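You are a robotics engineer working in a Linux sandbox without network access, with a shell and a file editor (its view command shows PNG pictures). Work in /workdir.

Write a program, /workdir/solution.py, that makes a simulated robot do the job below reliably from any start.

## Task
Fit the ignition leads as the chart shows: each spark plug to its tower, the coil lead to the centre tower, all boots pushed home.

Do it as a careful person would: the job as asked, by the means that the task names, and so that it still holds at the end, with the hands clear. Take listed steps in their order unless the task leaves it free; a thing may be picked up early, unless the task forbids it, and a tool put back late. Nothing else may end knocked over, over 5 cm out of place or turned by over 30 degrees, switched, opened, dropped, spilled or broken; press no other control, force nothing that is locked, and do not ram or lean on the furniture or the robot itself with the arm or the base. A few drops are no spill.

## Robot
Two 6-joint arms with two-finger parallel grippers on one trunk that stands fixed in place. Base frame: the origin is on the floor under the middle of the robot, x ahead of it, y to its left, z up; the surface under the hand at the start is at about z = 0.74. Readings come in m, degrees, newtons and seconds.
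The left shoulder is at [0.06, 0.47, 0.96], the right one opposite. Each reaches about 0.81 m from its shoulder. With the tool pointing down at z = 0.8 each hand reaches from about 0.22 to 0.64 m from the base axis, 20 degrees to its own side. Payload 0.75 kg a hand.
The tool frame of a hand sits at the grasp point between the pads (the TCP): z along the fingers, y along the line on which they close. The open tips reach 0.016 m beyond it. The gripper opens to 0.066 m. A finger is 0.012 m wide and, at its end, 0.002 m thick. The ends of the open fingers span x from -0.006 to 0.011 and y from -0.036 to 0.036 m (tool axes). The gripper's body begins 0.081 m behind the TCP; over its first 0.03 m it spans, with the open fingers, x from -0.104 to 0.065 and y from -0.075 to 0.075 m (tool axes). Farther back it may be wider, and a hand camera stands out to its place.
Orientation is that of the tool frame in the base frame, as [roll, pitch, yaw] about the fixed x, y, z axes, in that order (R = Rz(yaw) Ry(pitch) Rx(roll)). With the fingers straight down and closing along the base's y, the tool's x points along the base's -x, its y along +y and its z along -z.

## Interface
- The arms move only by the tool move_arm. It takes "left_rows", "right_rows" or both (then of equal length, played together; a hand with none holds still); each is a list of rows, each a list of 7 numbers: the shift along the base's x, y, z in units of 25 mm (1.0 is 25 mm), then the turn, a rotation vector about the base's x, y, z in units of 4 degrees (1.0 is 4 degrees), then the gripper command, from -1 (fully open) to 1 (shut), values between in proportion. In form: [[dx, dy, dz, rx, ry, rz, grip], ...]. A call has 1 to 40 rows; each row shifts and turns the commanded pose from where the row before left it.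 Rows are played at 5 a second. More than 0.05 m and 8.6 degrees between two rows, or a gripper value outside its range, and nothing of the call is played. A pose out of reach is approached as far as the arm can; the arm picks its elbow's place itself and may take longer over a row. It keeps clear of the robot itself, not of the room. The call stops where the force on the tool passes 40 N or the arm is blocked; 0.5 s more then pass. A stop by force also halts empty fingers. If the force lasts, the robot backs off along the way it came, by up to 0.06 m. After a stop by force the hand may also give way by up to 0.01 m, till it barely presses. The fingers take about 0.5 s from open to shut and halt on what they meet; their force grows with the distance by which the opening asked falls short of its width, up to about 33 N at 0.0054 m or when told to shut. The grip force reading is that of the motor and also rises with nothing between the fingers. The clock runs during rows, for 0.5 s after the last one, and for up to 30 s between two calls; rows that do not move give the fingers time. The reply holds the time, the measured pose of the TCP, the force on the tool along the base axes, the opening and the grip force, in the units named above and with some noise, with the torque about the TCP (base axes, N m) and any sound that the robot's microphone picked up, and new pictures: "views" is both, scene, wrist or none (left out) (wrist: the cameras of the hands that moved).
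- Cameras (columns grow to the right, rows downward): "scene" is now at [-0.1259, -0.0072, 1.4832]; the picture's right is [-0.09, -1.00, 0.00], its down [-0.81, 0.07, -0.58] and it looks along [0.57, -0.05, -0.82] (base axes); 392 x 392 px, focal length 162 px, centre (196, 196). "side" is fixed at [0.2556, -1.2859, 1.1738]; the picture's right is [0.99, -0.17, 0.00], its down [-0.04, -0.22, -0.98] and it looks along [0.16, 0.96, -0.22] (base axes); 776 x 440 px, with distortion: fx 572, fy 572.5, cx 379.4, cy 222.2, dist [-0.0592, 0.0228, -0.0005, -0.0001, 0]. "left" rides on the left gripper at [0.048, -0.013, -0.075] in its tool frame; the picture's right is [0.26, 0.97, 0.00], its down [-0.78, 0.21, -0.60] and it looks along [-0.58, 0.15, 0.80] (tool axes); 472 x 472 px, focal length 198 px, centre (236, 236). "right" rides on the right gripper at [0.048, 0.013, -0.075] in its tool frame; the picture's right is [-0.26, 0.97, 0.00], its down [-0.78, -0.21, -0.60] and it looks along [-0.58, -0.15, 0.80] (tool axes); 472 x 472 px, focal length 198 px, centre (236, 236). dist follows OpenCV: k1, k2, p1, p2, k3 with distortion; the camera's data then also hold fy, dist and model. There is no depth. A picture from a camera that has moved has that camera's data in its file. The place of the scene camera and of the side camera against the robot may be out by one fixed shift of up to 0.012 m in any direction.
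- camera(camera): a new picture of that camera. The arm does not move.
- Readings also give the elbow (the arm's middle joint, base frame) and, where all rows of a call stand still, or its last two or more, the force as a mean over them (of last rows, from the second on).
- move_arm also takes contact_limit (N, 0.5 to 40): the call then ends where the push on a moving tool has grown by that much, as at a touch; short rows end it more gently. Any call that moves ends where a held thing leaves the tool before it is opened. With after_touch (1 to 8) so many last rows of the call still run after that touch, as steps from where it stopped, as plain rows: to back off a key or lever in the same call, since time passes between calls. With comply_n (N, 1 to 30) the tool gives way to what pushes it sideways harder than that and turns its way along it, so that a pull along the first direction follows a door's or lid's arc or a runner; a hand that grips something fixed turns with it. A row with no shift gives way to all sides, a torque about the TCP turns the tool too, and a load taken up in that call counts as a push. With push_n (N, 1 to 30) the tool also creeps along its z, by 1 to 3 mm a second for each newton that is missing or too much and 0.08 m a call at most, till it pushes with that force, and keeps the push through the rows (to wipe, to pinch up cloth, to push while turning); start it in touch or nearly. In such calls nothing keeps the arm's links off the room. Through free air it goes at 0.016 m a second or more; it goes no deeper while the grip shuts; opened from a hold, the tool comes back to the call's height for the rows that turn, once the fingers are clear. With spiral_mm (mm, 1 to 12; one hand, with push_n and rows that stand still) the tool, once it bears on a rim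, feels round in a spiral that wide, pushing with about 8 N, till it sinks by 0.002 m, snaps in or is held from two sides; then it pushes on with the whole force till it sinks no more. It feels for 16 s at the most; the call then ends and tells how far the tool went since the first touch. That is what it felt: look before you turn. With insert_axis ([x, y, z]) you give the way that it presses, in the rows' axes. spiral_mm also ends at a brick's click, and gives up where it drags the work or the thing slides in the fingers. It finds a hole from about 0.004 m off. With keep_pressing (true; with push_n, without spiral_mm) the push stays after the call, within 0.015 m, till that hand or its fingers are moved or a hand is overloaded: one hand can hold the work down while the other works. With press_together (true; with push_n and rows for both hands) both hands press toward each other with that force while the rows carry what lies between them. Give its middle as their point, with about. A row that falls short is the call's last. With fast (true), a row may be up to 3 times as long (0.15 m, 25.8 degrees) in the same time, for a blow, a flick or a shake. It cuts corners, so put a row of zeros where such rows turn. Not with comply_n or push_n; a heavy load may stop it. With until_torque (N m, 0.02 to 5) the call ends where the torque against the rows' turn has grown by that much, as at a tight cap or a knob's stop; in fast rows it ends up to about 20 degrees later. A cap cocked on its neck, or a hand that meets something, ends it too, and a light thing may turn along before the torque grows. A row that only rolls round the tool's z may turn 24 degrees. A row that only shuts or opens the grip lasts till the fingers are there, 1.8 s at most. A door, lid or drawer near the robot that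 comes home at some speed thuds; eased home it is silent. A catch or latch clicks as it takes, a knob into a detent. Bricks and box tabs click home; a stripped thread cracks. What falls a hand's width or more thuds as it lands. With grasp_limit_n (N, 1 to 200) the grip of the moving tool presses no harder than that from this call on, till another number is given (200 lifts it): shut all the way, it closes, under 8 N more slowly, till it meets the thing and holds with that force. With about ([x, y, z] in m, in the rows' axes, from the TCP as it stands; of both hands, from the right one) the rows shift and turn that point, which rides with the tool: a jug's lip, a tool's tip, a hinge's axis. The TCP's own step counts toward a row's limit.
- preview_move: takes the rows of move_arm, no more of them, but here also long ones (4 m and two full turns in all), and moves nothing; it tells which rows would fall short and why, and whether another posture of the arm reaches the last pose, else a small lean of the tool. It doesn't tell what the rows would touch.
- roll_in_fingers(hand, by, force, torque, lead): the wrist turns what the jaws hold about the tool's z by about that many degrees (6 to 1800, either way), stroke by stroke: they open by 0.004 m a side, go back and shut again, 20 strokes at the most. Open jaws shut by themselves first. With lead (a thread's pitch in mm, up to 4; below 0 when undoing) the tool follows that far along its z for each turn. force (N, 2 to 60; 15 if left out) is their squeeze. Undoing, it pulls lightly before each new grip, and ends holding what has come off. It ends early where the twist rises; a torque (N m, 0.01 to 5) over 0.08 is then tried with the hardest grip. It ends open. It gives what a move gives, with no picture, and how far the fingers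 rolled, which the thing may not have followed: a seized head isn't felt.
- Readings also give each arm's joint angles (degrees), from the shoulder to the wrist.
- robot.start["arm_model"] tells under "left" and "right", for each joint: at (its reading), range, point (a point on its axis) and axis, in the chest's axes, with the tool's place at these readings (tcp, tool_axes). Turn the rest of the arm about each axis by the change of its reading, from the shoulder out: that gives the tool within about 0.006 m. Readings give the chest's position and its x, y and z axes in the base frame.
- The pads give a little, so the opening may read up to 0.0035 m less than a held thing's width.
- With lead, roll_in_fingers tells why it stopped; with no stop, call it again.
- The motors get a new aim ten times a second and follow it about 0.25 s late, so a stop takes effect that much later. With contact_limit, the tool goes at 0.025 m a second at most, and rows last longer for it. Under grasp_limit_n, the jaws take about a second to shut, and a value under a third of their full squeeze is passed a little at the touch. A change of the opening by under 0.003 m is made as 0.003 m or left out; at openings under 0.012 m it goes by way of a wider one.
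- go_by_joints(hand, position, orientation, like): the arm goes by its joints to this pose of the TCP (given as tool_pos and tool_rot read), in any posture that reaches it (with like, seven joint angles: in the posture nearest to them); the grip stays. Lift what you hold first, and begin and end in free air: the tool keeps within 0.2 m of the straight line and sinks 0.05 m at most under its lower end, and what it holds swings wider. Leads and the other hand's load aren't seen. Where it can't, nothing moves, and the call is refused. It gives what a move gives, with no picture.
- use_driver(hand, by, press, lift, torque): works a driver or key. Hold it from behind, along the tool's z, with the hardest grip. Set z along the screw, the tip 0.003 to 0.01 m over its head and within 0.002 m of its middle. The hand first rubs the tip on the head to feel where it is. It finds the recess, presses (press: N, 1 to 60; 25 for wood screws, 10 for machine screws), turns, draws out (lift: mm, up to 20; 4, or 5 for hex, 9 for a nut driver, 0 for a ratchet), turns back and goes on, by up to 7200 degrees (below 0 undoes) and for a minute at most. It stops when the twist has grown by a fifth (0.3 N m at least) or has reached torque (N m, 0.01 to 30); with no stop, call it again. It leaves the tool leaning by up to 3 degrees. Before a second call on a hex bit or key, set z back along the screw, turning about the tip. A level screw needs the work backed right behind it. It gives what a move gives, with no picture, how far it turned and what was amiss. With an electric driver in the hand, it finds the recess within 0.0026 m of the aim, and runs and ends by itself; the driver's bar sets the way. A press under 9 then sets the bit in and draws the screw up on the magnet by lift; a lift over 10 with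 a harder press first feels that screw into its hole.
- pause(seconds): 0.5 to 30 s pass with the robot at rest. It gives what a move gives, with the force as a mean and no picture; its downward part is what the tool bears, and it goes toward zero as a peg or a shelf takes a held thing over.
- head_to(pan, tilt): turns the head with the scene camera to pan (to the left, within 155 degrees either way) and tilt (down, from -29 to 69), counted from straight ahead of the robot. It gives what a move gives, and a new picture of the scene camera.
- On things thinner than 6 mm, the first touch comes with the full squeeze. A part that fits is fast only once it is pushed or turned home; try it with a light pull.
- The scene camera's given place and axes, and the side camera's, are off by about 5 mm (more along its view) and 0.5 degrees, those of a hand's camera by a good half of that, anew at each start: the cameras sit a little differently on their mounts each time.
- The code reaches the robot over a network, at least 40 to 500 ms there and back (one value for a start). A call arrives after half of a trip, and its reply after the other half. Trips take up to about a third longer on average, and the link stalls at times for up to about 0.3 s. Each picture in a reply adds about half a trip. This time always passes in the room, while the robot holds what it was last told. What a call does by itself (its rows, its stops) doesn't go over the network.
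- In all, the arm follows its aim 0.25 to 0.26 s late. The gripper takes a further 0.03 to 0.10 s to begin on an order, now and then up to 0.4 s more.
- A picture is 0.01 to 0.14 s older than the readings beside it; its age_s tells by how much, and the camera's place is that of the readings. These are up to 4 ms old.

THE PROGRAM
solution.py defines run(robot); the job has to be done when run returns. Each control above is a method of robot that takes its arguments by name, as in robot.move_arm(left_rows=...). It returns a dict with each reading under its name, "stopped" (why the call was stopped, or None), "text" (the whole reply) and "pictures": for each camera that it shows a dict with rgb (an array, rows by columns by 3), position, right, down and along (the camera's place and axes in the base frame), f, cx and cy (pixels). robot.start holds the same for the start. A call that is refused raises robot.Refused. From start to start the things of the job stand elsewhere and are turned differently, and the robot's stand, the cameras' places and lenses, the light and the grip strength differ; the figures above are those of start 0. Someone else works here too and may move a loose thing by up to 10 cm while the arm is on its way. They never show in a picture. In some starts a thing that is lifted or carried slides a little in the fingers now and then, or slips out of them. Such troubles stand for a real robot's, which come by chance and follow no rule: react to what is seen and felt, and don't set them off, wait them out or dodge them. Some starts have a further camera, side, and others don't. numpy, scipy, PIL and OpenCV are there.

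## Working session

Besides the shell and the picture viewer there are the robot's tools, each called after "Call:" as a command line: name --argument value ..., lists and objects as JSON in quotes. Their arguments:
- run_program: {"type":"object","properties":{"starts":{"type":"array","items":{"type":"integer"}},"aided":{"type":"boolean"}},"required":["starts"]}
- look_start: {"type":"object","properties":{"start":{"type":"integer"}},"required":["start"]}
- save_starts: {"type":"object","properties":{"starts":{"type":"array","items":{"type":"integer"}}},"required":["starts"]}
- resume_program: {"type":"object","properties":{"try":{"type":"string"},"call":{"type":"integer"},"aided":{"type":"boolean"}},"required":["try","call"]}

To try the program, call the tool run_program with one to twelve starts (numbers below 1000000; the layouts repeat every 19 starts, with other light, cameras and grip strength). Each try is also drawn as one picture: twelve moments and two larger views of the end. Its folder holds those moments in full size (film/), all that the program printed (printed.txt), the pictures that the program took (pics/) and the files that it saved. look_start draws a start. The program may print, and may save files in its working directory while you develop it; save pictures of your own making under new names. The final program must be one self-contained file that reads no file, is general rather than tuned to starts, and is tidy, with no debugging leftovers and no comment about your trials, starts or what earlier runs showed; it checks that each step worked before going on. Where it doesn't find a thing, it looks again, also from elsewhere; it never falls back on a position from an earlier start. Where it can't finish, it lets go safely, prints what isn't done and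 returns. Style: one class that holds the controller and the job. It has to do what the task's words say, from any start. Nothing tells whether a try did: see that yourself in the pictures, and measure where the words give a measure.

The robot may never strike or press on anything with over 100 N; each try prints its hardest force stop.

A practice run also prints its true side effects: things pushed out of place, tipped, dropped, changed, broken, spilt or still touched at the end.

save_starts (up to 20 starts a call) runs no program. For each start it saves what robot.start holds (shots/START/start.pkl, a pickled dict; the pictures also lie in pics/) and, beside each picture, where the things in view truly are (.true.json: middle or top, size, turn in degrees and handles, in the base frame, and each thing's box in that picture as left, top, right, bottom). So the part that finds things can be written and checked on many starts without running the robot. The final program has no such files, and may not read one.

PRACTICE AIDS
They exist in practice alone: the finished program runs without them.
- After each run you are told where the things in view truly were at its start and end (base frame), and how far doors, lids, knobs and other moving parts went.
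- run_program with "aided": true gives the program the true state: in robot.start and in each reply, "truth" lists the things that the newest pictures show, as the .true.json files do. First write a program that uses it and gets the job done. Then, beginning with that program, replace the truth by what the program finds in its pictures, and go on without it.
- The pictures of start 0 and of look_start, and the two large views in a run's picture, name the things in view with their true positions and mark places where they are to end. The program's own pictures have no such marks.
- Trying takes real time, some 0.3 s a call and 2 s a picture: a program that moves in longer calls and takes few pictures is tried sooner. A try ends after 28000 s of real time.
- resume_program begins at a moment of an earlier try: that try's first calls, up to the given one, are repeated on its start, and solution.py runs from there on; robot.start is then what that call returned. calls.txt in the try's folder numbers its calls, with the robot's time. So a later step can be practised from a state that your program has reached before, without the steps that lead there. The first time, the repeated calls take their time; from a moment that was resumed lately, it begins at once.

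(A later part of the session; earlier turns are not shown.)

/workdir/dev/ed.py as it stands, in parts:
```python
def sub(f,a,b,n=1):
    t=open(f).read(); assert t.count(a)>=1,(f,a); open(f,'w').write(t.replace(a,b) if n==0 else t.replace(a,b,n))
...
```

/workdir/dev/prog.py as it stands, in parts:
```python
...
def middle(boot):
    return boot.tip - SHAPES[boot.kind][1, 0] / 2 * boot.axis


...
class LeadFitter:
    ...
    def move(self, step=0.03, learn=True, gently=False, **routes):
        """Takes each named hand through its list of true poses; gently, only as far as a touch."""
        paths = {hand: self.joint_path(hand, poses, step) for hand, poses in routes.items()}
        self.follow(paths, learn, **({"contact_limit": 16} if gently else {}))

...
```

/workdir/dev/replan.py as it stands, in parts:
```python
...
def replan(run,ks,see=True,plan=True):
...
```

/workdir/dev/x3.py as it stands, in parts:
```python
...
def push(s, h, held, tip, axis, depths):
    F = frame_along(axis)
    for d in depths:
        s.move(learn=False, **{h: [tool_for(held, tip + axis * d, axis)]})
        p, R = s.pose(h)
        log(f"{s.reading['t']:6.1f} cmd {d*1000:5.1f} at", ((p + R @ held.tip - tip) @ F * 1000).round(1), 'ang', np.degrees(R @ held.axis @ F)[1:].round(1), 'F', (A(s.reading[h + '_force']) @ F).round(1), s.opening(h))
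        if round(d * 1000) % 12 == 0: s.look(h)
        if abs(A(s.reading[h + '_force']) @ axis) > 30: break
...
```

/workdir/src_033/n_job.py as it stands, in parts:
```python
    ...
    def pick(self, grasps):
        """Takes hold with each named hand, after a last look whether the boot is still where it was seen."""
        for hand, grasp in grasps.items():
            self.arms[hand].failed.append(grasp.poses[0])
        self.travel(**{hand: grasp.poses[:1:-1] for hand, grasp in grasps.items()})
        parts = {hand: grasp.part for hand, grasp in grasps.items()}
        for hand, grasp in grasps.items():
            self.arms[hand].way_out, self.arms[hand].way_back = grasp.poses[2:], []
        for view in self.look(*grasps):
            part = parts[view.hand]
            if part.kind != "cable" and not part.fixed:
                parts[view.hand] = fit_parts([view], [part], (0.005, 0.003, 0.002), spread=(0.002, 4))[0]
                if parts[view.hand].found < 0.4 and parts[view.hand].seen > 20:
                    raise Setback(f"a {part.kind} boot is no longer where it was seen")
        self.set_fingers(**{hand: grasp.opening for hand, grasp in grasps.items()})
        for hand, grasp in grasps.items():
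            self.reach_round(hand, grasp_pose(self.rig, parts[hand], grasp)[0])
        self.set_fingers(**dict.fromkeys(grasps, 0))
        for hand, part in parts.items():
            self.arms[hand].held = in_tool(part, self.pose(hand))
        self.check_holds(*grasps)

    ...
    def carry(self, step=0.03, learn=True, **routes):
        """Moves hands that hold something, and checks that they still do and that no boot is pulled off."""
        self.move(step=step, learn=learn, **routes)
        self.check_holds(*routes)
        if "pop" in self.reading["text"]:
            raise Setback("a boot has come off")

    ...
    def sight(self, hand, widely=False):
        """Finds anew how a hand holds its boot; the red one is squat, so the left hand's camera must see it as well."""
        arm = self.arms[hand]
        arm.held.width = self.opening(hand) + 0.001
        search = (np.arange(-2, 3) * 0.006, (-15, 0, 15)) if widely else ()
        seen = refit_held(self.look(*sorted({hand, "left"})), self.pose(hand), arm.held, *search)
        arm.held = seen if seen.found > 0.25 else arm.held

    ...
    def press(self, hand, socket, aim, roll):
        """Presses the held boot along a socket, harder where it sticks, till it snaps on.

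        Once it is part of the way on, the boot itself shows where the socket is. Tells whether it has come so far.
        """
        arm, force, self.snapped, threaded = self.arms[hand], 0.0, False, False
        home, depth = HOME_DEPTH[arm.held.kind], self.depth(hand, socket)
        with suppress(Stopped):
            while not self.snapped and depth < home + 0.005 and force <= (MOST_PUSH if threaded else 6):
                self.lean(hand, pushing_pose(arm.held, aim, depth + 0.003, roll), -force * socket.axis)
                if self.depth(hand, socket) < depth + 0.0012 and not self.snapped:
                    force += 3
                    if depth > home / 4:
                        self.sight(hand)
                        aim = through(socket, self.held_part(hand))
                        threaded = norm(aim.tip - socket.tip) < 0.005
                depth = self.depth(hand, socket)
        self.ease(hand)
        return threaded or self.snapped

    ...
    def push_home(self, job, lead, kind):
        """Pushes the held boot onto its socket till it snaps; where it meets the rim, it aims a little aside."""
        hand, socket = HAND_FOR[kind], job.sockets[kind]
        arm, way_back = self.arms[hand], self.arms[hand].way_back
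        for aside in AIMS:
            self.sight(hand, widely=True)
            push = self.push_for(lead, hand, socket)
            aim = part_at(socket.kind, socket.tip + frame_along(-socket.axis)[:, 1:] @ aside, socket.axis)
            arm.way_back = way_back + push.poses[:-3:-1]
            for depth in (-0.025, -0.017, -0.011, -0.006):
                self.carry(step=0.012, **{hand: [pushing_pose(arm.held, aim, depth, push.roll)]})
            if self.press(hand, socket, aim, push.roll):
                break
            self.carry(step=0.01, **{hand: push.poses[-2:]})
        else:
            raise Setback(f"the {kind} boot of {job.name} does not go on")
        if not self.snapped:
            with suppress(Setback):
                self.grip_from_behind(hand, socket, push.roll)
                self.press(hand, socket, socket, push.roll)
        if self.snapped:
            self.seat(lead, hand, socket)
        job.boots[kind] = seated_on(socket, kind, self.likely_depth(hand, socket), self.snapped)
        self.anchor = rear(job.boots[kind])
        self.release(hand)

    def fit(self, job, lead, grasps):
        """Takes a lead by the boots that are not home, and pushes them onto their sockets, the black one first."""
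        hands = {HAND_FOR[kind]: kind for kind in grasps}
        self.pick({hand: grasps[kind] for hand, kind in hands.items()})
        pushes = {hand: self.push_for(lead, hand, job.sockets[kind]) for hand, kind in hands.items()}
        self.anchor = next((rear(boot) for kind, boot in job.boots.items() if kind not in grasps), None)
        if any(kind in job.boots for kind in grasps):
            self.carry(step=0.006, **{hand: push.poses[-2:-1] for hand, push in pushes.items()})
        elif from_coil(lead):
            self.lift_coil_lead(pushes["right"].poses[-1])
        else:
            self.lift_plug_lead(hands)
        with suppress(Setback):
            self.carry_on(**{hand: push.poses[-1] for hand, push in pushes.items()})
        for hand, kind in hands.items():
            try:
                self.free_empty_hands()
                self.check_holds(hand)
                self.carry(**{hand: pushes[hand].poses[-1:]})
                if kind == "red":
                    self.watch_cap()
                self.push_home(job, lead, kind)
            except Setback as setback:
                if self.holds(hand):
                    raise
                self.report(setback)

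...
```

View /workdir/v/a.png

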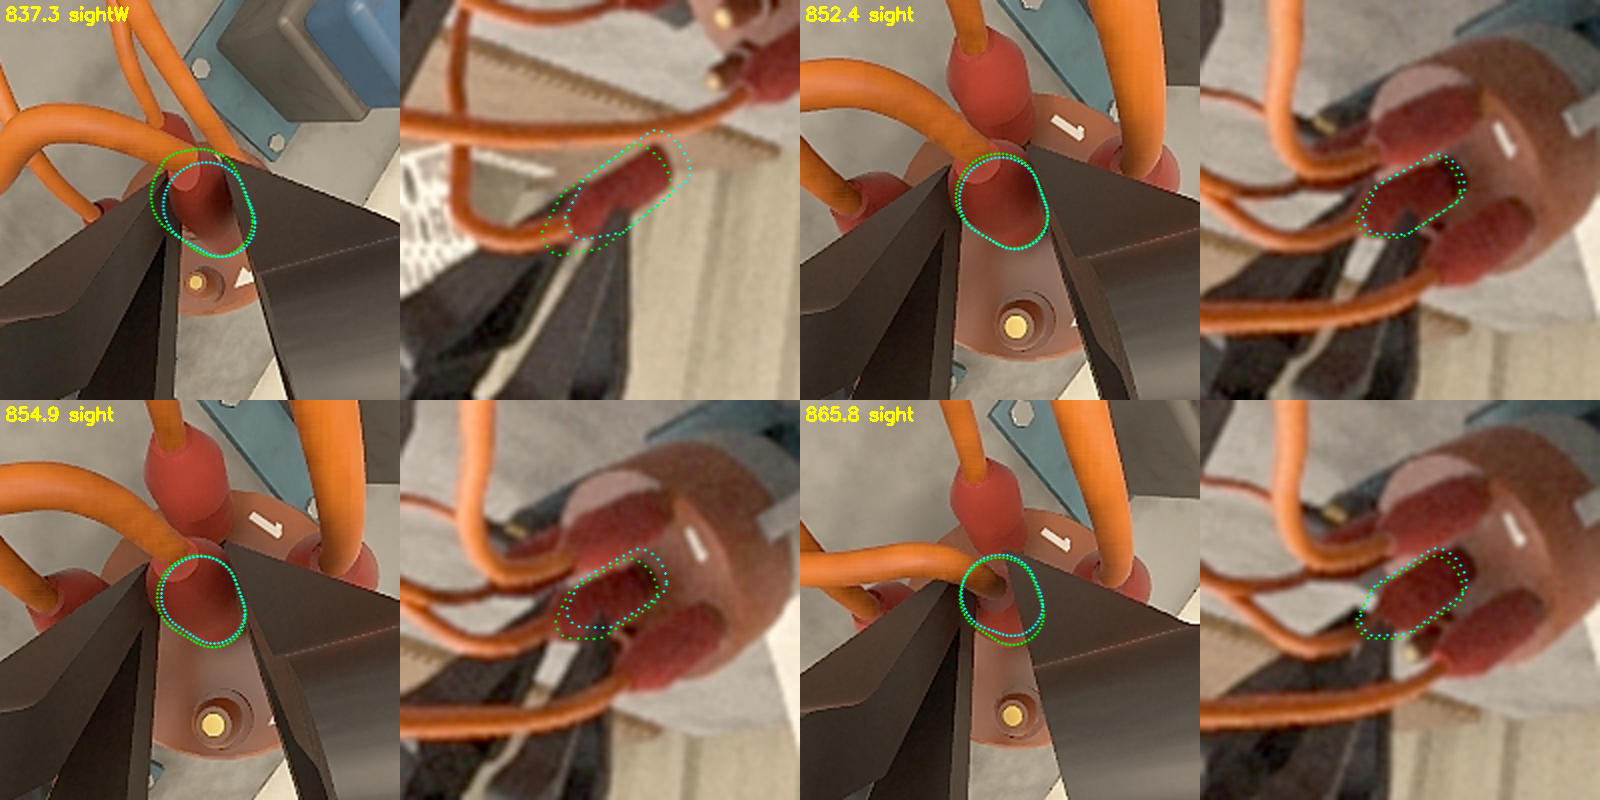

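```bash
cd /workdir/src; cat > ../dev/e1.py <<'E'
from ed import *
sub('n_job.py','''        arm, force, self.snapped, threaded = self.arms[hand], 0.0, False, False
''','''        arm, force, threaded = self.arms[hand], 0.0, False
''')
sub('n_job.py','depth < home + 0.005 and','depth < home + 0.015 and')
sub('n_job.py','''        arm, way_back = self.arms[hand], self.arms[hand].way_back
''','''        arm, way_back, self.snapped = self.arms[hand], self.arms[hand].way_back, False
''')
sub('n_job.py','''            self.carry(step=0.006, **{hand: push.poses[-2:-1] for hand, push in pushes.items()})
''','''            self.move(step=0.006, **{hand: push.poses[-2:-1] for hand, push in pushes.items()})
''')
sub('n_job.py','''            self.arms[hand].way_out, self.arms[hand].way_back = grasp.poses[2:], []
''','''            arm = self.arms[hand]
            arm.way_out, arm.way_back = grasp.poses[2:], arm.way_back if grasp.part.fixed else []
''')
E
PYTHONPATH=../dev python3 ../dev/e1.py; cat e_cables.py; cd ..; dev/build.sh x4.py; cat dev/replan.py | head -40
```

```text
def first_in_cells(points, size, most):
    """The numbers of the first points that fall in cells of a size, up to so many."""
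    return np.sort(np.unique(np.round(points / size).astype(int) @ [1, 1000, 1000000], return_index=True)[1])[:most]


def trace(views, rig, end, taken, steps=25):
    """The likeliest courses of the cable from an end, step by step; fifty steps make a plug lead.

    Other cables run through the points that are taken. Each course has its last direction and its cost over the best.
    """
    images, taken = evidence(views, rig, "cable"), cKDTree(np.vstack([np.zeros((1, 3)), *taken]))
    bends, stages = np.vstack([np.zeros(3), 0.17 * even_directions(14), 0.45 * even_directions(14)]), []
    courses, ways, scores = rear(end)[None, None], -end.axis[None], np.zeros(1)
    for _ in range(steps):
        onward = unit(ways[:, None] + bends)
        points = courses[:, -1, None] + LEAD_LENGTH / 50 * onward
        gains = (np.log(0.1 + agreement(views, images, points, doubt=0.3, guess=0.3))
                 - 2.5 * ((onward - ways[:, None]) ** 2).sum(-1) - 2 * (clearance([rig.bench], points) < 0.001)
                 - 0.4 * ramp(taken.query(points, distance_upper_bound=0.008)[0], 0.007, 0.004))
        points, totals = points.reshape(-1, 3), (scores[:, None] + gains).ravel()
        order = np.argsort(-totals)
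        kept = order[np.union1d(first_in_cells(points[order], 0.003, 250), first_in_cells(points[order], 0.012, 150))]
        courses = np.concatenate([courses[kept // len(bends)], points[kept, None]], 1)
        ways, scores = onward.reshape(-1, 3)[kept], totals[kept]
        stages.append(Record(courses=courses, ways=ways, costs=scores[0] - scores))
    return stages


def meet(first, second):
    """The best course that runs out along one trace and back along another, and its cost."""
    gaps = second.courses[:, -1] - first.courses[:, -1, None]
    along = (gaps * first.ways[:, None]).sum(-1)
    costs = (first.costs[:, None] + second.costs + 5 * (1 + first.ways @ second.ways.T)
             + ((gaps ** 2).sum(-1) - along ** 2) / 0.005 ** 2 + (along / 0.01) ** 2)
    i, j = np.unravel_index(costs.argmin(), costs.shape)
    return np.vstack([first.courses[i], second.courses[j, -2::-1]]), costs[i, j]


def steps_from(end):
    return round(50 * COIL_LEAD_LENGTH / LEAD_LENGTH) if end.kind == "coil" else 50


def lead_from(views, rig, end, taken):
    """The lead of which only one end is seen; the other is guessed from where its cable runs."""
    course = trace(views, rig, end, taken, steps_from(end))[-1].courses[0]
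    kind, axis = "black" if end.kind == "red" else "red", unit(course[-1] - course[-2])
    far = part_at(kind, course[-1] + SHAPES[kind][-1, 0] * axis, axis)
    far.guessed = True
    if kind == "red":
        return Record(ends={"black": end, "red": far}, course=course, doubt=MOST_DOUBT)
    return Record(ends={"black": far, "red": end}, course=course[::-1], doubt=MOST_DOUBT)


def join_ends(views, rig, blacks, reds, known):
    """The leads, each with its two ends and its cable's course from black to red.

    The ends that are known to be of one lead are given by their kinds.
    """
    leads = []
    for _ in range(2):
        from_black, from_red = (
            [trace(views, rig, end, [lead.course for lead in leads if lead.ends[kind] is not end]) for end in ends]
            for kind, ends in (("black", blacks), ("red", reds)))
        costs, courses = np.full((len(blacks), len(reds) + len(blacks)), MOST_DOUBT), {}
        for k, j in product(range(len(blacks)), range(len(reds))):
            steps = steps_from(blacks[k])
            courses[k, j], costs[k, j] = meet(from_black[k][steps // 2 - 1], from_red[j][(steps - 1) // 2])
            if any(ends.get("black") is blacks[k] and ends.get("red") is reds[j] for ends in known):
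                costs[k, j] = -1000
        partners = linear_sum_assignment(costs)[1]
        leads = [Record(ends={"black": blacks[k], "red": reds[j]}, course=courses[k, j], doubt=costs[k, j])
                 for k, j in enumerate(partners) if j < len(reds)]
    lone = [blacks[k] for k, j in enumerate(partners) if j >= len(reds)]
    lone += [red for j, red in enumerate(reds) if j not in partners]
    return leads + [lead_from(views, rig, end, [lead.course for lead in leads]) for end in lone]


def spine(lead):
    """Points along a lead's cable and boots."""
    return np.vstack([lead.course] + [core(end) for end in lead.ends.values()])


def lies_over(upper, lower):
    gaps = spine(upper)[:, None] - spine(lower)
    rises = gaps[norm(gaps[..., :2], axis=-1) < 0.008, 2]
    return len(rises) > 0 and rises.mean() > 0.002


def top_down(leads):
    """The leads in the order in which they can be lifted off; of those that are free, the farthest comes first."""
    order, left = [], list(range(len(leads)))
    over = np.array([[lies_over(upper, lower) for lower in leads] for upper in leads])
    while left:
        order.append(min(left, key=lambda k: over[left, k].sum() - leads[k].course[:, 0].mean()))
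        left.remove(order[-1])
    return [leads[k] for k in order]
"""replan.py RUN STOCK...: redo perception + planning offline for recorded stocks"""
import sys; sys.path.insert(0,'/workdir/dev')
from dv import *
def cm(v): return '[' + ' '.join(f'{x*1000:.0f}' for x in np.ravel(v)) + ']'
def bdesc(b): return f"{b.kind[0]}{cm(middle(b) if b.kind != 'cable' else b.tip)}h{heading_of(b.axis):.0f}e{np.degrees(np.arcsin(b.axis[2])):.0f}" + ('F' if b.fixed else 'GUESS' if b.guessed else f"s{getattr(b, 'sureness', 0):.2f}")
class Done(Exception): pass
class Off(LeadFitter):
    def withdraw(s,*a): pass
    def set_fingers(s,**k): pass
    def look_from(s,st): return s.W
    def can_travel(s,*a): return True
    def pick(s,grasps):
        for h,g in grasps.items():
            R=g.poses[0][1]; print('  PICK',bdesc(g.part),f'cost {g.cost:.1f} slant {angle(R[:,2], g.part.axis):.0f} head {heading_of(np.cross(R[:,1],Z)):.0f} op {g.opening*1000:.0f}')
        raise Done
    def plan_spot(s, lead, kind, socket):
        t = time.process_time(); p = super().plan_spot(lead, kind, socket); print('   spot', cm(middle(p.boot)), f'{p.cost:.1f}+{p.grasp_cost:.1f} {time.process_time()-t:.0f}s'); return p
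    def plan_drag(s, lead, kind, goal):
        t = time.process_time(); g = super().plan_drag(lead, kind, goal); print('   DRAG?', g and f'{g.grasp.cost:.1f} {g.cost:.1f} {bdesc(g.grasp.part)}', f'{time.process_time()-t:.0f}s'); return g
    def plan_grasp(s, lead, kind, socket):
        g = super().plan_grasp(lead, kind, socket); print('   plan', bdesc(lead.ends[kind]), g and f'{g.cost:.1f}'); return g
def replan(run,ks,see=True,plan=True):
    s,V=full(run); s.__class__=Off; s.last_laid=np.zeros(3); s.care=1.0
    for a in s.arms.values(): a.failed=[]
    for k in ks:
        ns,L=s.stocks[k]; s.W=[V[n] for n in ns]; print(run,k)
        fixed=[e for l in L for e in l.ends.values() if e.fixed and e.kind!='coil']
        for l in L:
            if l.ends['black'].kind=='coil': l.ends['black']=s.rig.coil
        for j in s.jobs: j.boots={kind:e for kind,so in j.sockets.items() for e in fixed if e.kind==kind and norm(e.tip+HOME_DEPTH[kind]*so.axis-so.tip)<.018}
        s.leads=L
        if see:
            s.take_stock()
            for l in s.leads:
                if not is_fitted(l): print(f'     {l.doubt:3.0f}',*map(bdesc,l.ends.values()))
        job=next((j for j in s.jobs if not is_done(j)),None)
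        if plan and job:
            try: s.advance(job)
            except Done: pass
            except Setback as e: print('  ',e)
```

```bash
cd /workdir; grep -h "GUESS" runs/0{17,18,19,20,21,23,33}_*/log.txt | grep "^   *[0-9]* [bcr]" | tr -s ' ' | awk '{s=$0; gsub(/\[[^]]*\]/,"",s); print s}' | grep -o "[bcr]h[-0-9e]*\(s[0-9.]*\|F\)" | sed 's/h[-0-9e]*//' | sort | uniq -c | awk '{printf "%s:%s ",$2,$1}'; echo; cat > dev/t.py <<'E'
from replan import *
import prog
old=prog.join_ends
def je(views,rig,blacks,reds,known):
    r=[x for x in reds if abs(middle(x)[2]-.889)<.01 and not x.fixed]
    return old(views,rig,blacks,reds,known+[{'black':rig.coil,'red':x} for x in r])
prog.join_ends=je
replan('033_start115',[8,9])
E
cd dev; tail -8 replan.py; python3 t.py
```

```text
bs0.65:1 bs0.73:1 bs0.74:1 bs0.75:1 bs0.76:1 bs0.77:1 bs0.95:3 bs0.96:1 cF:11 rF:13 rs0.54:1 rs0.73:3 rs0.75:1 rs0.76:1 rs0.85:1 rs0.86:1 rs0.88:1 rs0.97:1 
        if plan and job:
            try: s.advance(job)
            except Done: pass
            except Setback as e: print('  ',e)
    return s,V
if __name__=='__main__':
    for a in sys.argv[1:]:
        run,ks,*o=a.split(':'); replan(run,[int(k) for k in ks.split(',')],'n' not in o,'s' not in o)
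033_start115 8
       1 b[328 340 746]h85e-0s0.93 r[308 -203 748]h-93e2s0.93
     -1000 c[533 -362 777]h1e-0F r[427 -223 889]h-90e10s0.73
   plan r[427 -223 889]h-90e10s0.73 None
   spot [387 -363 747] 0.4+0.7 4s
   DRAG? 1.1 1.1 r[427 -223 889]h-90e10s0.73 2s
  PICK r[427 -223 889]h-90e10s0.73 cost 1.1 slant 125 head 90 op 34
033_start115 9
       1 b[328 340 746]h84e-0s0.93 r[308 -202 748]h-93e1s0.93
      40 c[533 -362 777]h1e-0F r[455 -244 929]h48e26GUESS
   plan r[455 -244 929]h48e26GUESS None
   spot [387 -363 747] 0.4+0.7 5s
   DRAG? None 0s
   nothing that is seen can be taken for the coil lead
```

```bash
cd /workdir && ls && cat dev/build.sh && wc -l src/*.py solution.py
```

```text
dev
pics
runs
shots
solution.py
src
src_019
src_021
src_023
src_033
src_ctx5
src_ctx6
src_ok17
start0
v
#!/bin/bash
# build.sh [experiment file]: dev build with logging; without an argument the final build
cd /workdir
cat src/*.py > dev/prog.py
if [ -n "$1" ]; then cat dev/prog.py dev/dbg.py dev/$1 > solution.py; else cp dev/prog.py solution.py; fi
python3 -m py_compile solution.py && rm -rf __pycache__
    83 src/a_head.py
   201 src/b_geom.py
   158 src/c_pictures.py
   249 src/d_parts.py
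    98 src/e_cables.py
    59 src/f_chart.py
   237 src/g_plan.py
   270 src/m_motion.py
   462 src/n_job.py
  1959 solution.py
  3776 total
```

```bash
cd /workdir && cat src/n_job.py
```

```text
    def survey(self):
        """Calibrates the arms, finds the plugs and towers, and reads from the chart which belong together."""
        views = self.look_from(TOUR)
        self.calibrate(views)
        self.balance_colours(views)
        views += self.look_from(CLOSE_UP)
        bench_points = self.calibrate(views)
        cap, ways = find_cap(views), read_chart(views + self.look_from(CHART_VIEWS))
        row = cap and find_plug_row(views, cap)
        if not row or ways is None:
            raise Setback("the cap, the plugs or the chart are not seen")
        plugs = fit_parts(views, [part_at("plug", tip, row.axis) for tip in row.tips], (0.004, 0.003, 0.002, 0.001),
                          belief=lambda plug, *_: [(plug.axis[2] - row.axis[2]) / 0.0005])
        self.rig = model_rig(plugs, cap, self.table, bench_points)
        ring = (cap.ring - cap.centre) @ frame_along(-cap.axis)[:, 1:]
        jobs = {(0, 0): ("the coil lead", {"red": part_at("tower", cap.centre, cap.axis)})}
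        for number, (plug, way) in enumerate(zip(plugs, ways), 1):
            tower = part_at("tower", cap.ring[(ring @ way).argmax()], cap.axis)
            jobs[tuple(way)] = f"the lead of plug {number}", {"black": plug, "red": tower}
        self.jobs = [Record(name=name, sockets=sockets, boots={}, tries=0)
                     for name, sockets in map(jobs.get, TOWER_ORDER)]

    def fixed_ends(self, job):
        """The ends of a job's lead that are on their plug, tower or coil."""
        return job.boots if "black" in job.sockets else {"black": self.rig.coil, **job.boots}

    def take_stock(self):
        """Looks whether the seated boots are still on, finds the loose ones, and traces the cables between them all."""
        self.withdraw(*HANDS)
        self.set_fingers(left=FULL_OPENING, right=FULL_OPENING)
        views = self.look_from(OVERVIEW)
        for job in self.jobs:
            job.boots = {kind: boot for kind, boot in job.boots.items() if is_there(views, boot)}
        low, high = self.rig.head + [-0.3, -0.62, -0.12], self.rig.head + [0.16, 0.5, 0.22]
        boots = [boot for job in self.jobs for boot in job.boots.values()]
        boots += [boot for kind in HAND_FOR for boot in find_boots(views, self.rig, kind, low, high)]
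        self.trace_leads(views, boots)
        guessed = [refit(views, self.rig, end) for lead in self.leads for end in lead.ends.values() if end.guessed]
        borne_out = [boot for boot in guessed if boot.sureness > 0.5]
        if borne_out:
            sure = [end for lead in self.leads for end in lead.ends.values() if end.fixed or lead.doubt < MOST_DOUBT]
            self.trace_leads(views, sure + borne_out + boots)

    def trace_leads(self, views, boots):
        """Joins the first of the boots, as many as there must be, into leads."""
        counts = {kind: sum(kind in job.sockets for job in self.jobs) for kind in HAND_FOR}
        ends = {kind: distinct(boot for boot in boots if boot.kind == kind)[:count] for kind, count in counts.items()}
        known = [self.fixed_ends(job) for job in self.jobs]
        self.leads = join_ends(views, self.rig, ends["black"] + [self.rig.coil], ends["red"], known)

    # ----------------------------------------------------------------------------------------- planning

    def obstacles(self, lead, socket=None):
        """Everything that a hand should keep clear of while it works on a lead, or at a plug or tower."""
        points = self.rig.skin
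        if socket:
            own = rod(socket.tip + 0.01 * socket.axis, socket.tip - 0.035 * socket.axis, 0.01)
            points = points[clearance([own], points) > 0]
        others = [lead_obstacles(other) for other in self.leads if other is not lead]
        fixed = obstacle(points, 0, 10), obstacle(self.rig.stand_skin, 0.018, 10)
        return np.vstack([*fixed, *others]) * [1, 1, 1, 1, self.care]

    def front(self, margin=0.07):
        """How near the robot a hand or a lead must be to rise past the leads that are fitted."""
        arcs = [lead.course[:, 0].min() for lead in self.leads if is_fitted(lead)]
        return max(min(arcs) - margin, 0.245) if arcs else 1.0

    def plan_push(self, lead, held, socket):
        """The best way to push a held boot onto a plug or tower; None if there is none."""
        arm = self.arms[HAND_FOR[held.kind]]
        return next(by_cost(arm, pushes_of(held, socket), self.obstacles(lead, socket)), None)

    def fitting_grasps(self, lead, boot, socket):
        """The grasps of a lead's boot from which it can be pushed onto a socket, the best first."""
        arm = self.arms[HAND_FOR[boot.kind]]
        pushes = {slant: self.plan_push(lead, held_at(boot.kind, slant), socket) for slant in range(45, 81, 5)}
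        costs = {slant: push.cost if push else MOST_COST for slant, push in pushes.items()}
        slant_costs = {slant: costs[slant] + 0.15 * max(costs[slant - 5], costs[slant + 5]) + abs(slant - 57) / 50
                       for slant in range(50, 76, 5)}
        if boot.fixed:
            grasps = grasps_of(self.rig, arm, boot, slant_costs, (0,), boot.axis, 1.0, PUSH_ROLLS)
        else:
            grasps = grasps_of(self.rig, arm, boot, slant_costs, (0, -12, 12), outward(lead, boot.kind),
                               1.0 if from_coil(lead) else self.front())
        return by_cost(arm, grasps, self.obstacles(lead, socket if boot.fixed else None))

    def plan_grasp(self, lead, kind, socket):
        """The best grasp for fitting a lead's boot that the hand can get to; None if there is none."""
        grasps = () if lead.ends[kind].guessed else islice(self.fitting_grasps(lead, lead.ends[kind], socket), 20)
        return next((grasp for grasp in grasps if self.can_travel(HAND_FOR[kind], grasp.poses[::-1])), None)

    def plan_spot(self, lead, kind, socket):
        """The best place to lay a lead's boot for fitting, with the cost of its grasp there."""
        side, far = SIDE[HAND_FOR[kind]], lead.course[-1 if kind == "black" else 0]
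        reach = 0 if from_coil(lead) else 0.3 if is_begun(lead) else LEAD_LENGTH + 0.01
        across = self.rig.centre + side * np.clip(side * (far[1] - self.rig.centre) + reach, 0.03, 0.36)
        others = [other for other in self.leads if other is not lead]
        above = [other for other in others if not is_begun(other) and lies_over(other, lead)]
        below = [other for other in others if is_begun(other) or not lies_over(other, lead)]
        best = None
        for spot in free_spots(self.rig, lead.ends[kind], outward(lead, kind), across, above, below):
            if not best or spot.cost < best.cost + best.grasp_cost:
                spot.grasp_cost = cost_of(next(self.fitting_grasps(lead, spot.boot, socket), None))
                best = min(best or spot, spot, key=lambda spot: spot.cost + spot.grasp_cost)
        return best

    def plan_drag(self, lead, kind, goal):
        """The best way to lay a lead's boot at a goal, by the boot or by the cable near it; None if there is none."""
        hand, boot, course = HAND_FOR[kind], lead.ends[kind], lead.course[::1 if kind == "black" else -1]
        arm, obstacles = self.arms[hand], self.obstacles(lead)
        heights = clearance([self.rig.bench], course)
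        course = course + np.outer(np.maximum(CABLE_RADIUS - heights, 0), Z)
        parts = [(2.5 + k / 8, part_at("cable", course[k], course[k - 1] - course[k + 1]))
                 for k in range(3, len(course) - 12)
                 if (k < 15 or k % 3 == 0) and (heights[k] < 0.02 or not boot.guessed)]
        grasps = (grasp for cost, part in parts + [(0, boot)] * (not boot.guessed) for grasp in grasps_of(
            self.rig, arm, part, {slant: cost + abs(slant - 75) / 60 for slant in (35, 55, 75, 95, 120)},
            (0, -20, 20, -40, 40, 180, 145, -145), goal.axis, self.front()))
        drags = (drag for grasp in islice(by_cost(arm, grasps, obstacles), 100)
                 for drag in drags_with(self.rig, grasp, boot, goal))
        return next((drag for drag in islice(by_cost(arm, drags, obstacles), 20)
                     if self.can_travel(hand, drag.grasp.poses[::-1])), None)

    # ------------------------------------------------------------------------- taking and laying down

    def pick(self, grasps):
        """Takes hold with each named hand, after a last look whether the boot is still where it was seen."""
        for hand, grasp in grasps.items():
            self.arms[hand].failed.append(grasp.poses[0])
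        self.travel(**{hand: grasp.poses[:1:-1] for hand, grasp in grasps.items()})
        parts = {hand: grasp.part for hand, grasp in grasps.items()}
        for hand, grasp in grasps.items():
            arm = self.arms[hand]
            arm.way_out, arm.way_back = grasp.poses[2:], arm.way_back if grasp.part.fixed else []
        for view in self.look(*grasps):
            part = parts[view.hand]
            if part.kind != "cable" and not part.fixed:
                parts[view.hand] = fit_parts([view], [part], (0.005, 0.003, 0.002), spread=(0.002, 4))[0]
                if parts[view.hand].found < 0.4 and parts[view.hand].seen > 20:
                    raise Setback(f"a {part.kind} boot is no longer where it was seen")
        self.set_fingers(**{hand: grasp.opening for hand, grasp in grasps.items()})
        for hand, grasp in grasps.items():
            self.reach_round(hand, grasp_pose(self.rig, parts[hand], grasp)[0])
        self.set_fingers(**dict.fromkeys(grasps, 0))
        for hand, part in parts.items():
            self.arms[hand].held = in_tool(part, self.pose(hand))
        self.check_holds(*grasps)

    def reach_round(self, hand, pose):
        """Takes the open fingers the last of the way to a grasp."""
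        for distance in (0.038, 0.03):
            self.move(step=0.01, **{hand: [backed(pose, distance)]})
        with suppress(Stopped):
            self.settle(hand, backed(pose, 0.022), gently=True)
            for distance in (0.012, 0.004):
                self.move(step=0.01, gently=True, **{hand: [backed(pose, distance)]})
            self.settle(hand, pose, gently=True)
        if norm(self.pose(hand)[0] - pose[0]) > 0.005:
            raise Setback(f"something bars the way of the {hand} hand")

    def holds(self, hand):
        held = self.arms[hand].held
        return held is not None and radius(held) * 0.9 - 0.001 < self.opening(hand) < 2 * radius(held) + 0.003

    def check_holds(self, *hands):
        for hand in hands:
            if not self.holds(hand):
                raise Setback(f"the {hand} hand has no good hold")

    def carry(self, step=0.03, learn=True, **routes):
        """Moves hands that hold something, and checks that they still do and that no boot is pulled off."""
        self.move(step=step, learn=learn, **routes)
        self.check_holds(*routes)
        if "pop" in self.reading["text"]:
            raise Setback("a boot has come off")

    def carry_on(self, step=0.03, **poses):
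        """Carries to poses, and keeps in mind the way back."""
        self.carry(step, **{hand: [self.leashed(hand, pose)] for hand, pose in poses.items()})
        for hand, pose in poses.items():
            self.arms[hand].way_back.append(pose)

    def held_part(self, hand):
        return in_room(self.arms[hand].held, self.pose(hand))

    def leashed(self, hand, pose):
        """The pose, drawn sideways toward the seated end of the lead in hand as far as its cable needs."""
        if self.anchor is None:
            return pose
        gap = rear(in_room(self.arms[hand].held, pose)) - self.anchor
        room = np.sqrt(max(LEASH ** 2 - gap[0] ** 2 - gap[2] ** 2, 0))
        return pose[0] + (np.clip(gap[1], -room, room) - gap[1]) * Y, pose[1]

    def release(self, *hands, front=1.0):
        """Lets go, and backs off along the fingers; the way on leads toward the robot as far as front."""
        self.set_fingers(**{hand: max(2 * radius(self.arms[hand].held), self.opening(hand)) + 0.005 for hand in hands})
        for hand in hands:
            self.arms[hand].held, self.arms[hand].way_out = None, way_out(self.rig, self.pose(hand), front)[2:]
        self.move(step=0.015, **{hand: [within_reach(self.arms[hand], self.arms[hand].way_out[0])] for hand in hands})

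    def set_down(self, *hands):
        """Lowers the held parts till they lie on the bench or on what is there, and lets go."""
        for hand in hands:
            (place, R), part = self.pose(hand), self.held_part(hand)
            gap = min(part.tip[2], rear(part)[2]) - radius(part) - self.table - 0.002
            lying = raised((place - gap * Z, R), self.table + 0.018)
            with suppress(Setback):
                self.move(step=0.015, learn=False, gently=True, **{hand: [lying]})
        self.release(*hands, front=self.front())

    def free_empty_hands(self):
        """Opens and withdraws the hands that have lost their hold."""
        for hand, arm in self.arms.items():
            if arm.held and not self.holds(hand):
                self.release(hand, front=self.front() if self.pose(hand)[0][2] < self.table + 0.1 else 1.0)
                self.withdraw(hand)

    def put_down(self):
        """Takes what the hands still hold back along the way it came, and lays it on the bench."""
        self.free_empty_hands()
        ways = {hand: arm.way_back for hand, arm in self.arms.items() if arm.held}
        for stage in reversed(range(max(map(len, ways.values()), default=0))):
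            poses = {hand: way.pop() for hand, way in ways.items() if len(way) > stage}
            self.carry(step=0.02, **{hand: [self.leashed(hand, pose)] for hand, pose in poses.items()})
        if ways:
            self.last_laid = self.held_part(min(ways)).tip
            self.set_down(*ways)

    # ------------------------------------------------------------------------------------------ lifting

    def span(self):
        """The way from the rear of the held red boot to that of the black one."""
        return rear(self.held_part("left")) - rear(self.held_part("right"))

    def tug(self):
        """Draws the held boots apart till the cable holds them back, as it must if they are of one lead."""
        starts, across, first = {hand: self.pose(hand) for hand in HANDS}, unit(self.span()), norm(self.span())
        for span in np.arange(LEAD_LENGTH - 0.015, LEAD_LENGTH + 0.03, 0.005):
            self.carry(step=0.02, learn=False, **{hand: [(place + SIDE[hand] * (span - first) / 2 * across, R)]
                                                  for hand, (place, R) in starts.items()})
            if span - norm(self.span()) > 0.009 and span > first + 0.008:
                return
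        raise Setback("the two boots are not of one lead")

    def lift_plug_lead(self, hands):
        """Lifts a lead by its loose boots, and raises it, stretched across, past the plugs and the fitted leads."""
        low, half = self.table + 0.05, LEAD_LENGTH / 2 - 0.015
        self.carry_on(0.02, **{hand: raised(backed(self.pose(hand), 0.025), low) for hand in hands})
        if len(hands) == 2:
            self.tug()
        centre = np.mean([rear(self.held_part(hand)) - SIDE[hand] * half * Y for hand in hands], 0)
        lane = np.clip(min(self.front(0.035), centre[0]), *self.rig.head[0] + [self.rig.edge + 0.03, -0.11])
        across = self.rig.centre - 0.02
        for y, z in (centre[1], low), (across, low), (across, low + 0.08), (self.rig.centre, self.table + 0.24):
            self.carry_on(**{hand: tool_for(held, [lane, y, z] + (half + length(held)) * way, way)
                             for hand in hands for held, way in [(self.arms[hand].held, SIDE[hand] * Y)]})

    def lift_coil_lead(self, end):
        """Lifts the coil lead's boot, and swings it round toward a pose over the cap."""
        start = raised(self.pose("right"), self.table + 0.06)
        self.carry_on(right=start)
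        place = np.array([self.rig.post[0] - 0.13, (start[0][1] + end[0][1]) / 2, end[0][2]])
        self.carry_on(right=tool_for(self.arms["right"].held, place, Y))

    # ------------------------------------------------------------------------------------------ pushing

    def depth(self, hand, socket):
        """How far the held boot's mouth is past the tip of a plug or tower."""
        return (socket.tip - self.held_part(hand).tip) @ socket.axis

    def likely_depth(self, hand, socket):
        """The same after a push: home where the boot has snapped on, and short of that where it has not."""
        home = HOME_DEPTH[self.arms[hand].held.kind]
        return home if self.snapped else min(self.depth(hand, socket), 0.8 * home)

    def sight(self, hand, widely=False):
        """Finds anew how a hand holds its boot; the red one is squat, so the left hand's camera must see it as well."""
        arm = self.arms[hand]
        arm.held.width = self.opening(hand) + 0.001
        search = (np.arange(-2, 3) * 0.006, (-15, 0, 15)) if widely else ()
        seen = refit_held(self.look(*sorted({hand, "left"})), self.pose(hand), arm.held, *search)
        arm.held = seen if seen.found > 0.25 else arm.held

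    def watch_cap(self):
        """Takes the empty left hand to where its camera sees from the side what the right one holds over the cap."""
        self.arms["left"].grip = -1.0
        station = self.station(*self.rig.post[:2] + [-0.105, 0.165], 0.215, -60, 33)
        self.travel(left=[within_reach(self.arms["left"], station)])

    def push_for(self, lead, hand, socket):
        push = self.plan_push(lead, self.arms[hand].held, socket)
        if not push:
            raise Setback(f"the {hand} hand holds its boot so that it cannot be pushed home")
        return push

    def press(self, hand, socket, aim, roll):
        """Presses the held boot along a socket, harder where it sticks, till it snaps on.

        Once it is part of the way on, the boot itself shows where the socket is. Tells whether it has come so far.
        """
        arm, force, threaded = self.arms[hand], 0.0, False
        home, depth = HOME_DEPTH[arm.held.kind], self.depth(hand, socket)
        with suppress(Stopped):
            while not self.snapped and depth < home + 0.015 and force <= (MOST_PUSH if threaded else 6):
                self.lean(hand, pushing_pose(arm.held, aim, depth + 0.003, roll), -force * socket.axis)
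                if self.depth(hand, socket) < depth + 0.0012 and not self.snapped:
                    force += 3
                    if depth > home / 4:
                        self.sight(hand)
                        aim = through(socket, self.held_part(hand))
                        threaded = norm(aim.tip - socket.tip) < 0.005
                depth = self.depth(hand, socket)
        self.ease(hand)
        return threaded or self.snapped

    def seat(self, lead, hand, socket):
        """Presses a boot that has snapped on right to its end. On a plug its rim may catch, so there it is rocked."""
        (place, R), obstacles = self.pose(hand), self.obstacles(lead, socket)
        straight = place - 0.002 * socket.axis, R
        with suppress(Setback):
            for tilt in ROCKING if socket.kind == "plug" else ():
                rock = next(by_cost(self.arms[hand], rocks_of(straight, socket, tilt), obstacles), None)
                for pose in [*rock.poses, straight] if cost_of(rock) < FAIR_COST else ():
                    self.lean(hand, pose, -12 * socket.axis)
            for force in (12, 18, 24):
                if socket.axis @ self.reading[hand + "_force"] < MOST_PUSH - 5:
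                    self.lean(hand, straight, -force * socket.axis)
        self.ease(hand)

    def grip_from_behind(self, hand, socket, roll):
        """Lets go of a boot that is part of the way on, and takes it by its tapered end, where it cannot slide."""
        arm, depth = self.arms[hand], self.likely_depth(hand, socket)
        behind = part_at(arm.held.kind, PAD + length(arm.held) * arm.held.axis, arm.held.axis)
        self.set_fingers(**{hand: 2 * radius(behind) + 0.005})
        for short in (0.008, 0.004, 0):
            self.move(step=0.01, **{hand: [pushing_pose(behind, socket, depth - short, roll)]})
        arm.held = behind
        self.set_fingers(**{hand: 0})

    def push_home(self, job, lead, kind):
        """Pushes the held boot onto its socket till it snaps; where it meets the rim, it aims a little aside."""
        hand, socket = HAND_FOR[kind], job.sockets[kind]
        arm, way_back, self.snapped = self.arms[hand], self.arms[hand].way_back, False
        for aside in AIMS:
            self.sight(hand, widely=True)
            push = self.push_for(lead, hand, socket)
            aim = part_at(socket.kind, socket.tip + frame_along(-socket.axis)[:, 1:] @ aside, socket.axis)
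            arm.way_back = way_back + push.poses[:-3:-1]
            for depth in (-0.025, -0.017, -0.011, -0.006):
                self.carry(step=0.012, **{hand: [pushing_pose(arm.held, aim, depth, push.roll)]})
            if self.press(hand, socket, aim, push.roll):
                break
            self.carry(step=0.01, **{hand: push.poses[-2:]})
        else:
            raise Setback(f"the {kind} boot of {job.name} does not go on")
        if not self.snapped:
            with suppress(Setback):
                self.grip_from_behind(hand, socket, push.roll)
                self.press(hand, socket, socket, push.roll)
        if self.snapped:
            self.seat(lead, hand, socket)
        job.boots[kind] = seated_on(socket, kind, self.likely_depth(hand, socket), self.snapped)
        self.anchor = rear(job.boots[kind])
        self.release(hand)

    def fit(self, job, lead, grasps):
        """Takes a lead by the boots that are not home, and pushes them onto their sockets, the black one first."""
        hands = {HAND_FOR[kind]: kind for kind in grasps}
        self.pick({hand: grasps[kind] for hand, kind in hands.items()})
        pushes = {hand: self.push_for(lead, hand, job.sockets[kind]) for hand, kind in hands.items()}
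        self.anchor = next((rear(boot) for kind, boot in job.boots.items() if kind not in grasps), None)
        if any(kind in job.boots for kind in grasps):
            self.move(step=0.006, **{hand: push.poses[-2:-1] for hand, push in pushes.items()})
        elif from_coil(lead):
            self.lift_coil_lead(pushes["right"].poses[-1])
        else:
            self.lift_plug_lead(hands)
        with suppress(Setback):
            self.carry_on(**{hand: push.poses[-1] for hand, push in pushes.items()})
        for hand, kind in hands.items():
            try:
                self.free_empty_hands()
                self.check_holds(hand)
                self.carry(**{hand: pushes[hand].poses[-1:]})
                if kind == "red":
                    self.watch_cap()
                self.push_home(job, lead, kind)
            except Setback as setback:
                if self.holds(hand):
                    raise
                self.report(setback)

    # ------------------------------------------------------------------------------------------ the job

    def lay_handy(self, lead, kind, socket, cost):
        """Moves one end of a lead to where its grasp costs less than it does now; tells whether that was worth it."""
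        hand, spot = HAND_FOR[kind], self.plan_spot(lead, kind, socket)
        drag = self.plan_drag(lead, kind, spot.boot) if spot.grasp_cost < cost - 1.5 or cost > MOST_COST else None
        if cost_of(drag) > cost - 2:
            return False
        self.pick({hand: drag.grasp})
        self.last_laid = spot.boot.tip
        self.carry(step=0.02, **{hand: drag.poses})
        self.set_down(hand)
        return True

    def leads_for(self, job):
        """The lead that is begun for a job, or else the loose ones from the top down; the one last moved is on top."""
        own = [lead for lead in self.leads if any(lead.ends[kind] is end for kind, end in self.fixed_ends(job).items())]
        loose = top_down([lead for lead in self.leads if not is_begun(lead)])
        loose.sort(key=lambda lead: all(norm(end.tip - self.last_laid) > 0.02 for end in lead.ends.values()))
        return own or loose

    def advance(self, job):
        """Does the next thing toward a job: fits a lead, or lays its worse end handy, and of two the lower."""
        kinds = [kind for kind, boot in job.boots.items() if not boot.home][:1]
        kinds = kinds or [kind for kind in job.sockets if kind not in job.boots]
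        for lead in self.leads_for(job):
            grasps = {kind: self.plan_grasp(lead, kind, job.sockets[kind]) for kind in kinds}
            for kind in sorted(kinds, key=lambda kind: (-cost_of(grasps[kind]), lead.ends[kind].tip[2])):
                cost = cost_of(grasps[kind])
                if cost > FAIR_COST and kind not in job.boots and self.lay_handy(lead, kind, job.sockets[kind], cost):
                    return
            if all(grasps.values()):
                return self.fit(job, lead, grasps)
        self.care = max(self.care / 2, 0.25)
        raise Setback(f"nothing that is seen can be taken for {job.name}")

    def work(self):
        """One round of looking and acting; tells whether there was anything left to try."""
        self.put_down()
        if not self.jobs:
            self.survey()
        self.take_stock()
        job = next((job for job in self.jobs if not is_done(job) and job.tries < MOST_TRIES), None)
        if job:
            job.tries, self.care = job.tries + 1, self.care if job.tries else 1.0
            self.advance(job)
        return job is not None

    def report(self, setback):
        print(f"Setback: {setback}")
        self.setbacks += 1

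    def run(self):
        for _ in range(MOST_ROUNDS):
            try:
                if not self.work():
                    break
            except Setback as setback:
                self.report(setback)
        with suppress(Setback):
            self.put_down()
        with suppress(Setback):
            self.withdraw(*HANDS)
        undone = [job.name for job in self.jobs if not is_done(job)] if self.jobs else ["any lead"]
        print("Not fitted: " + ", ".join(undone) + "." if undone else "All leads are fitted and home.")


def run(robot):
    LeadFitter(robot).run()
```

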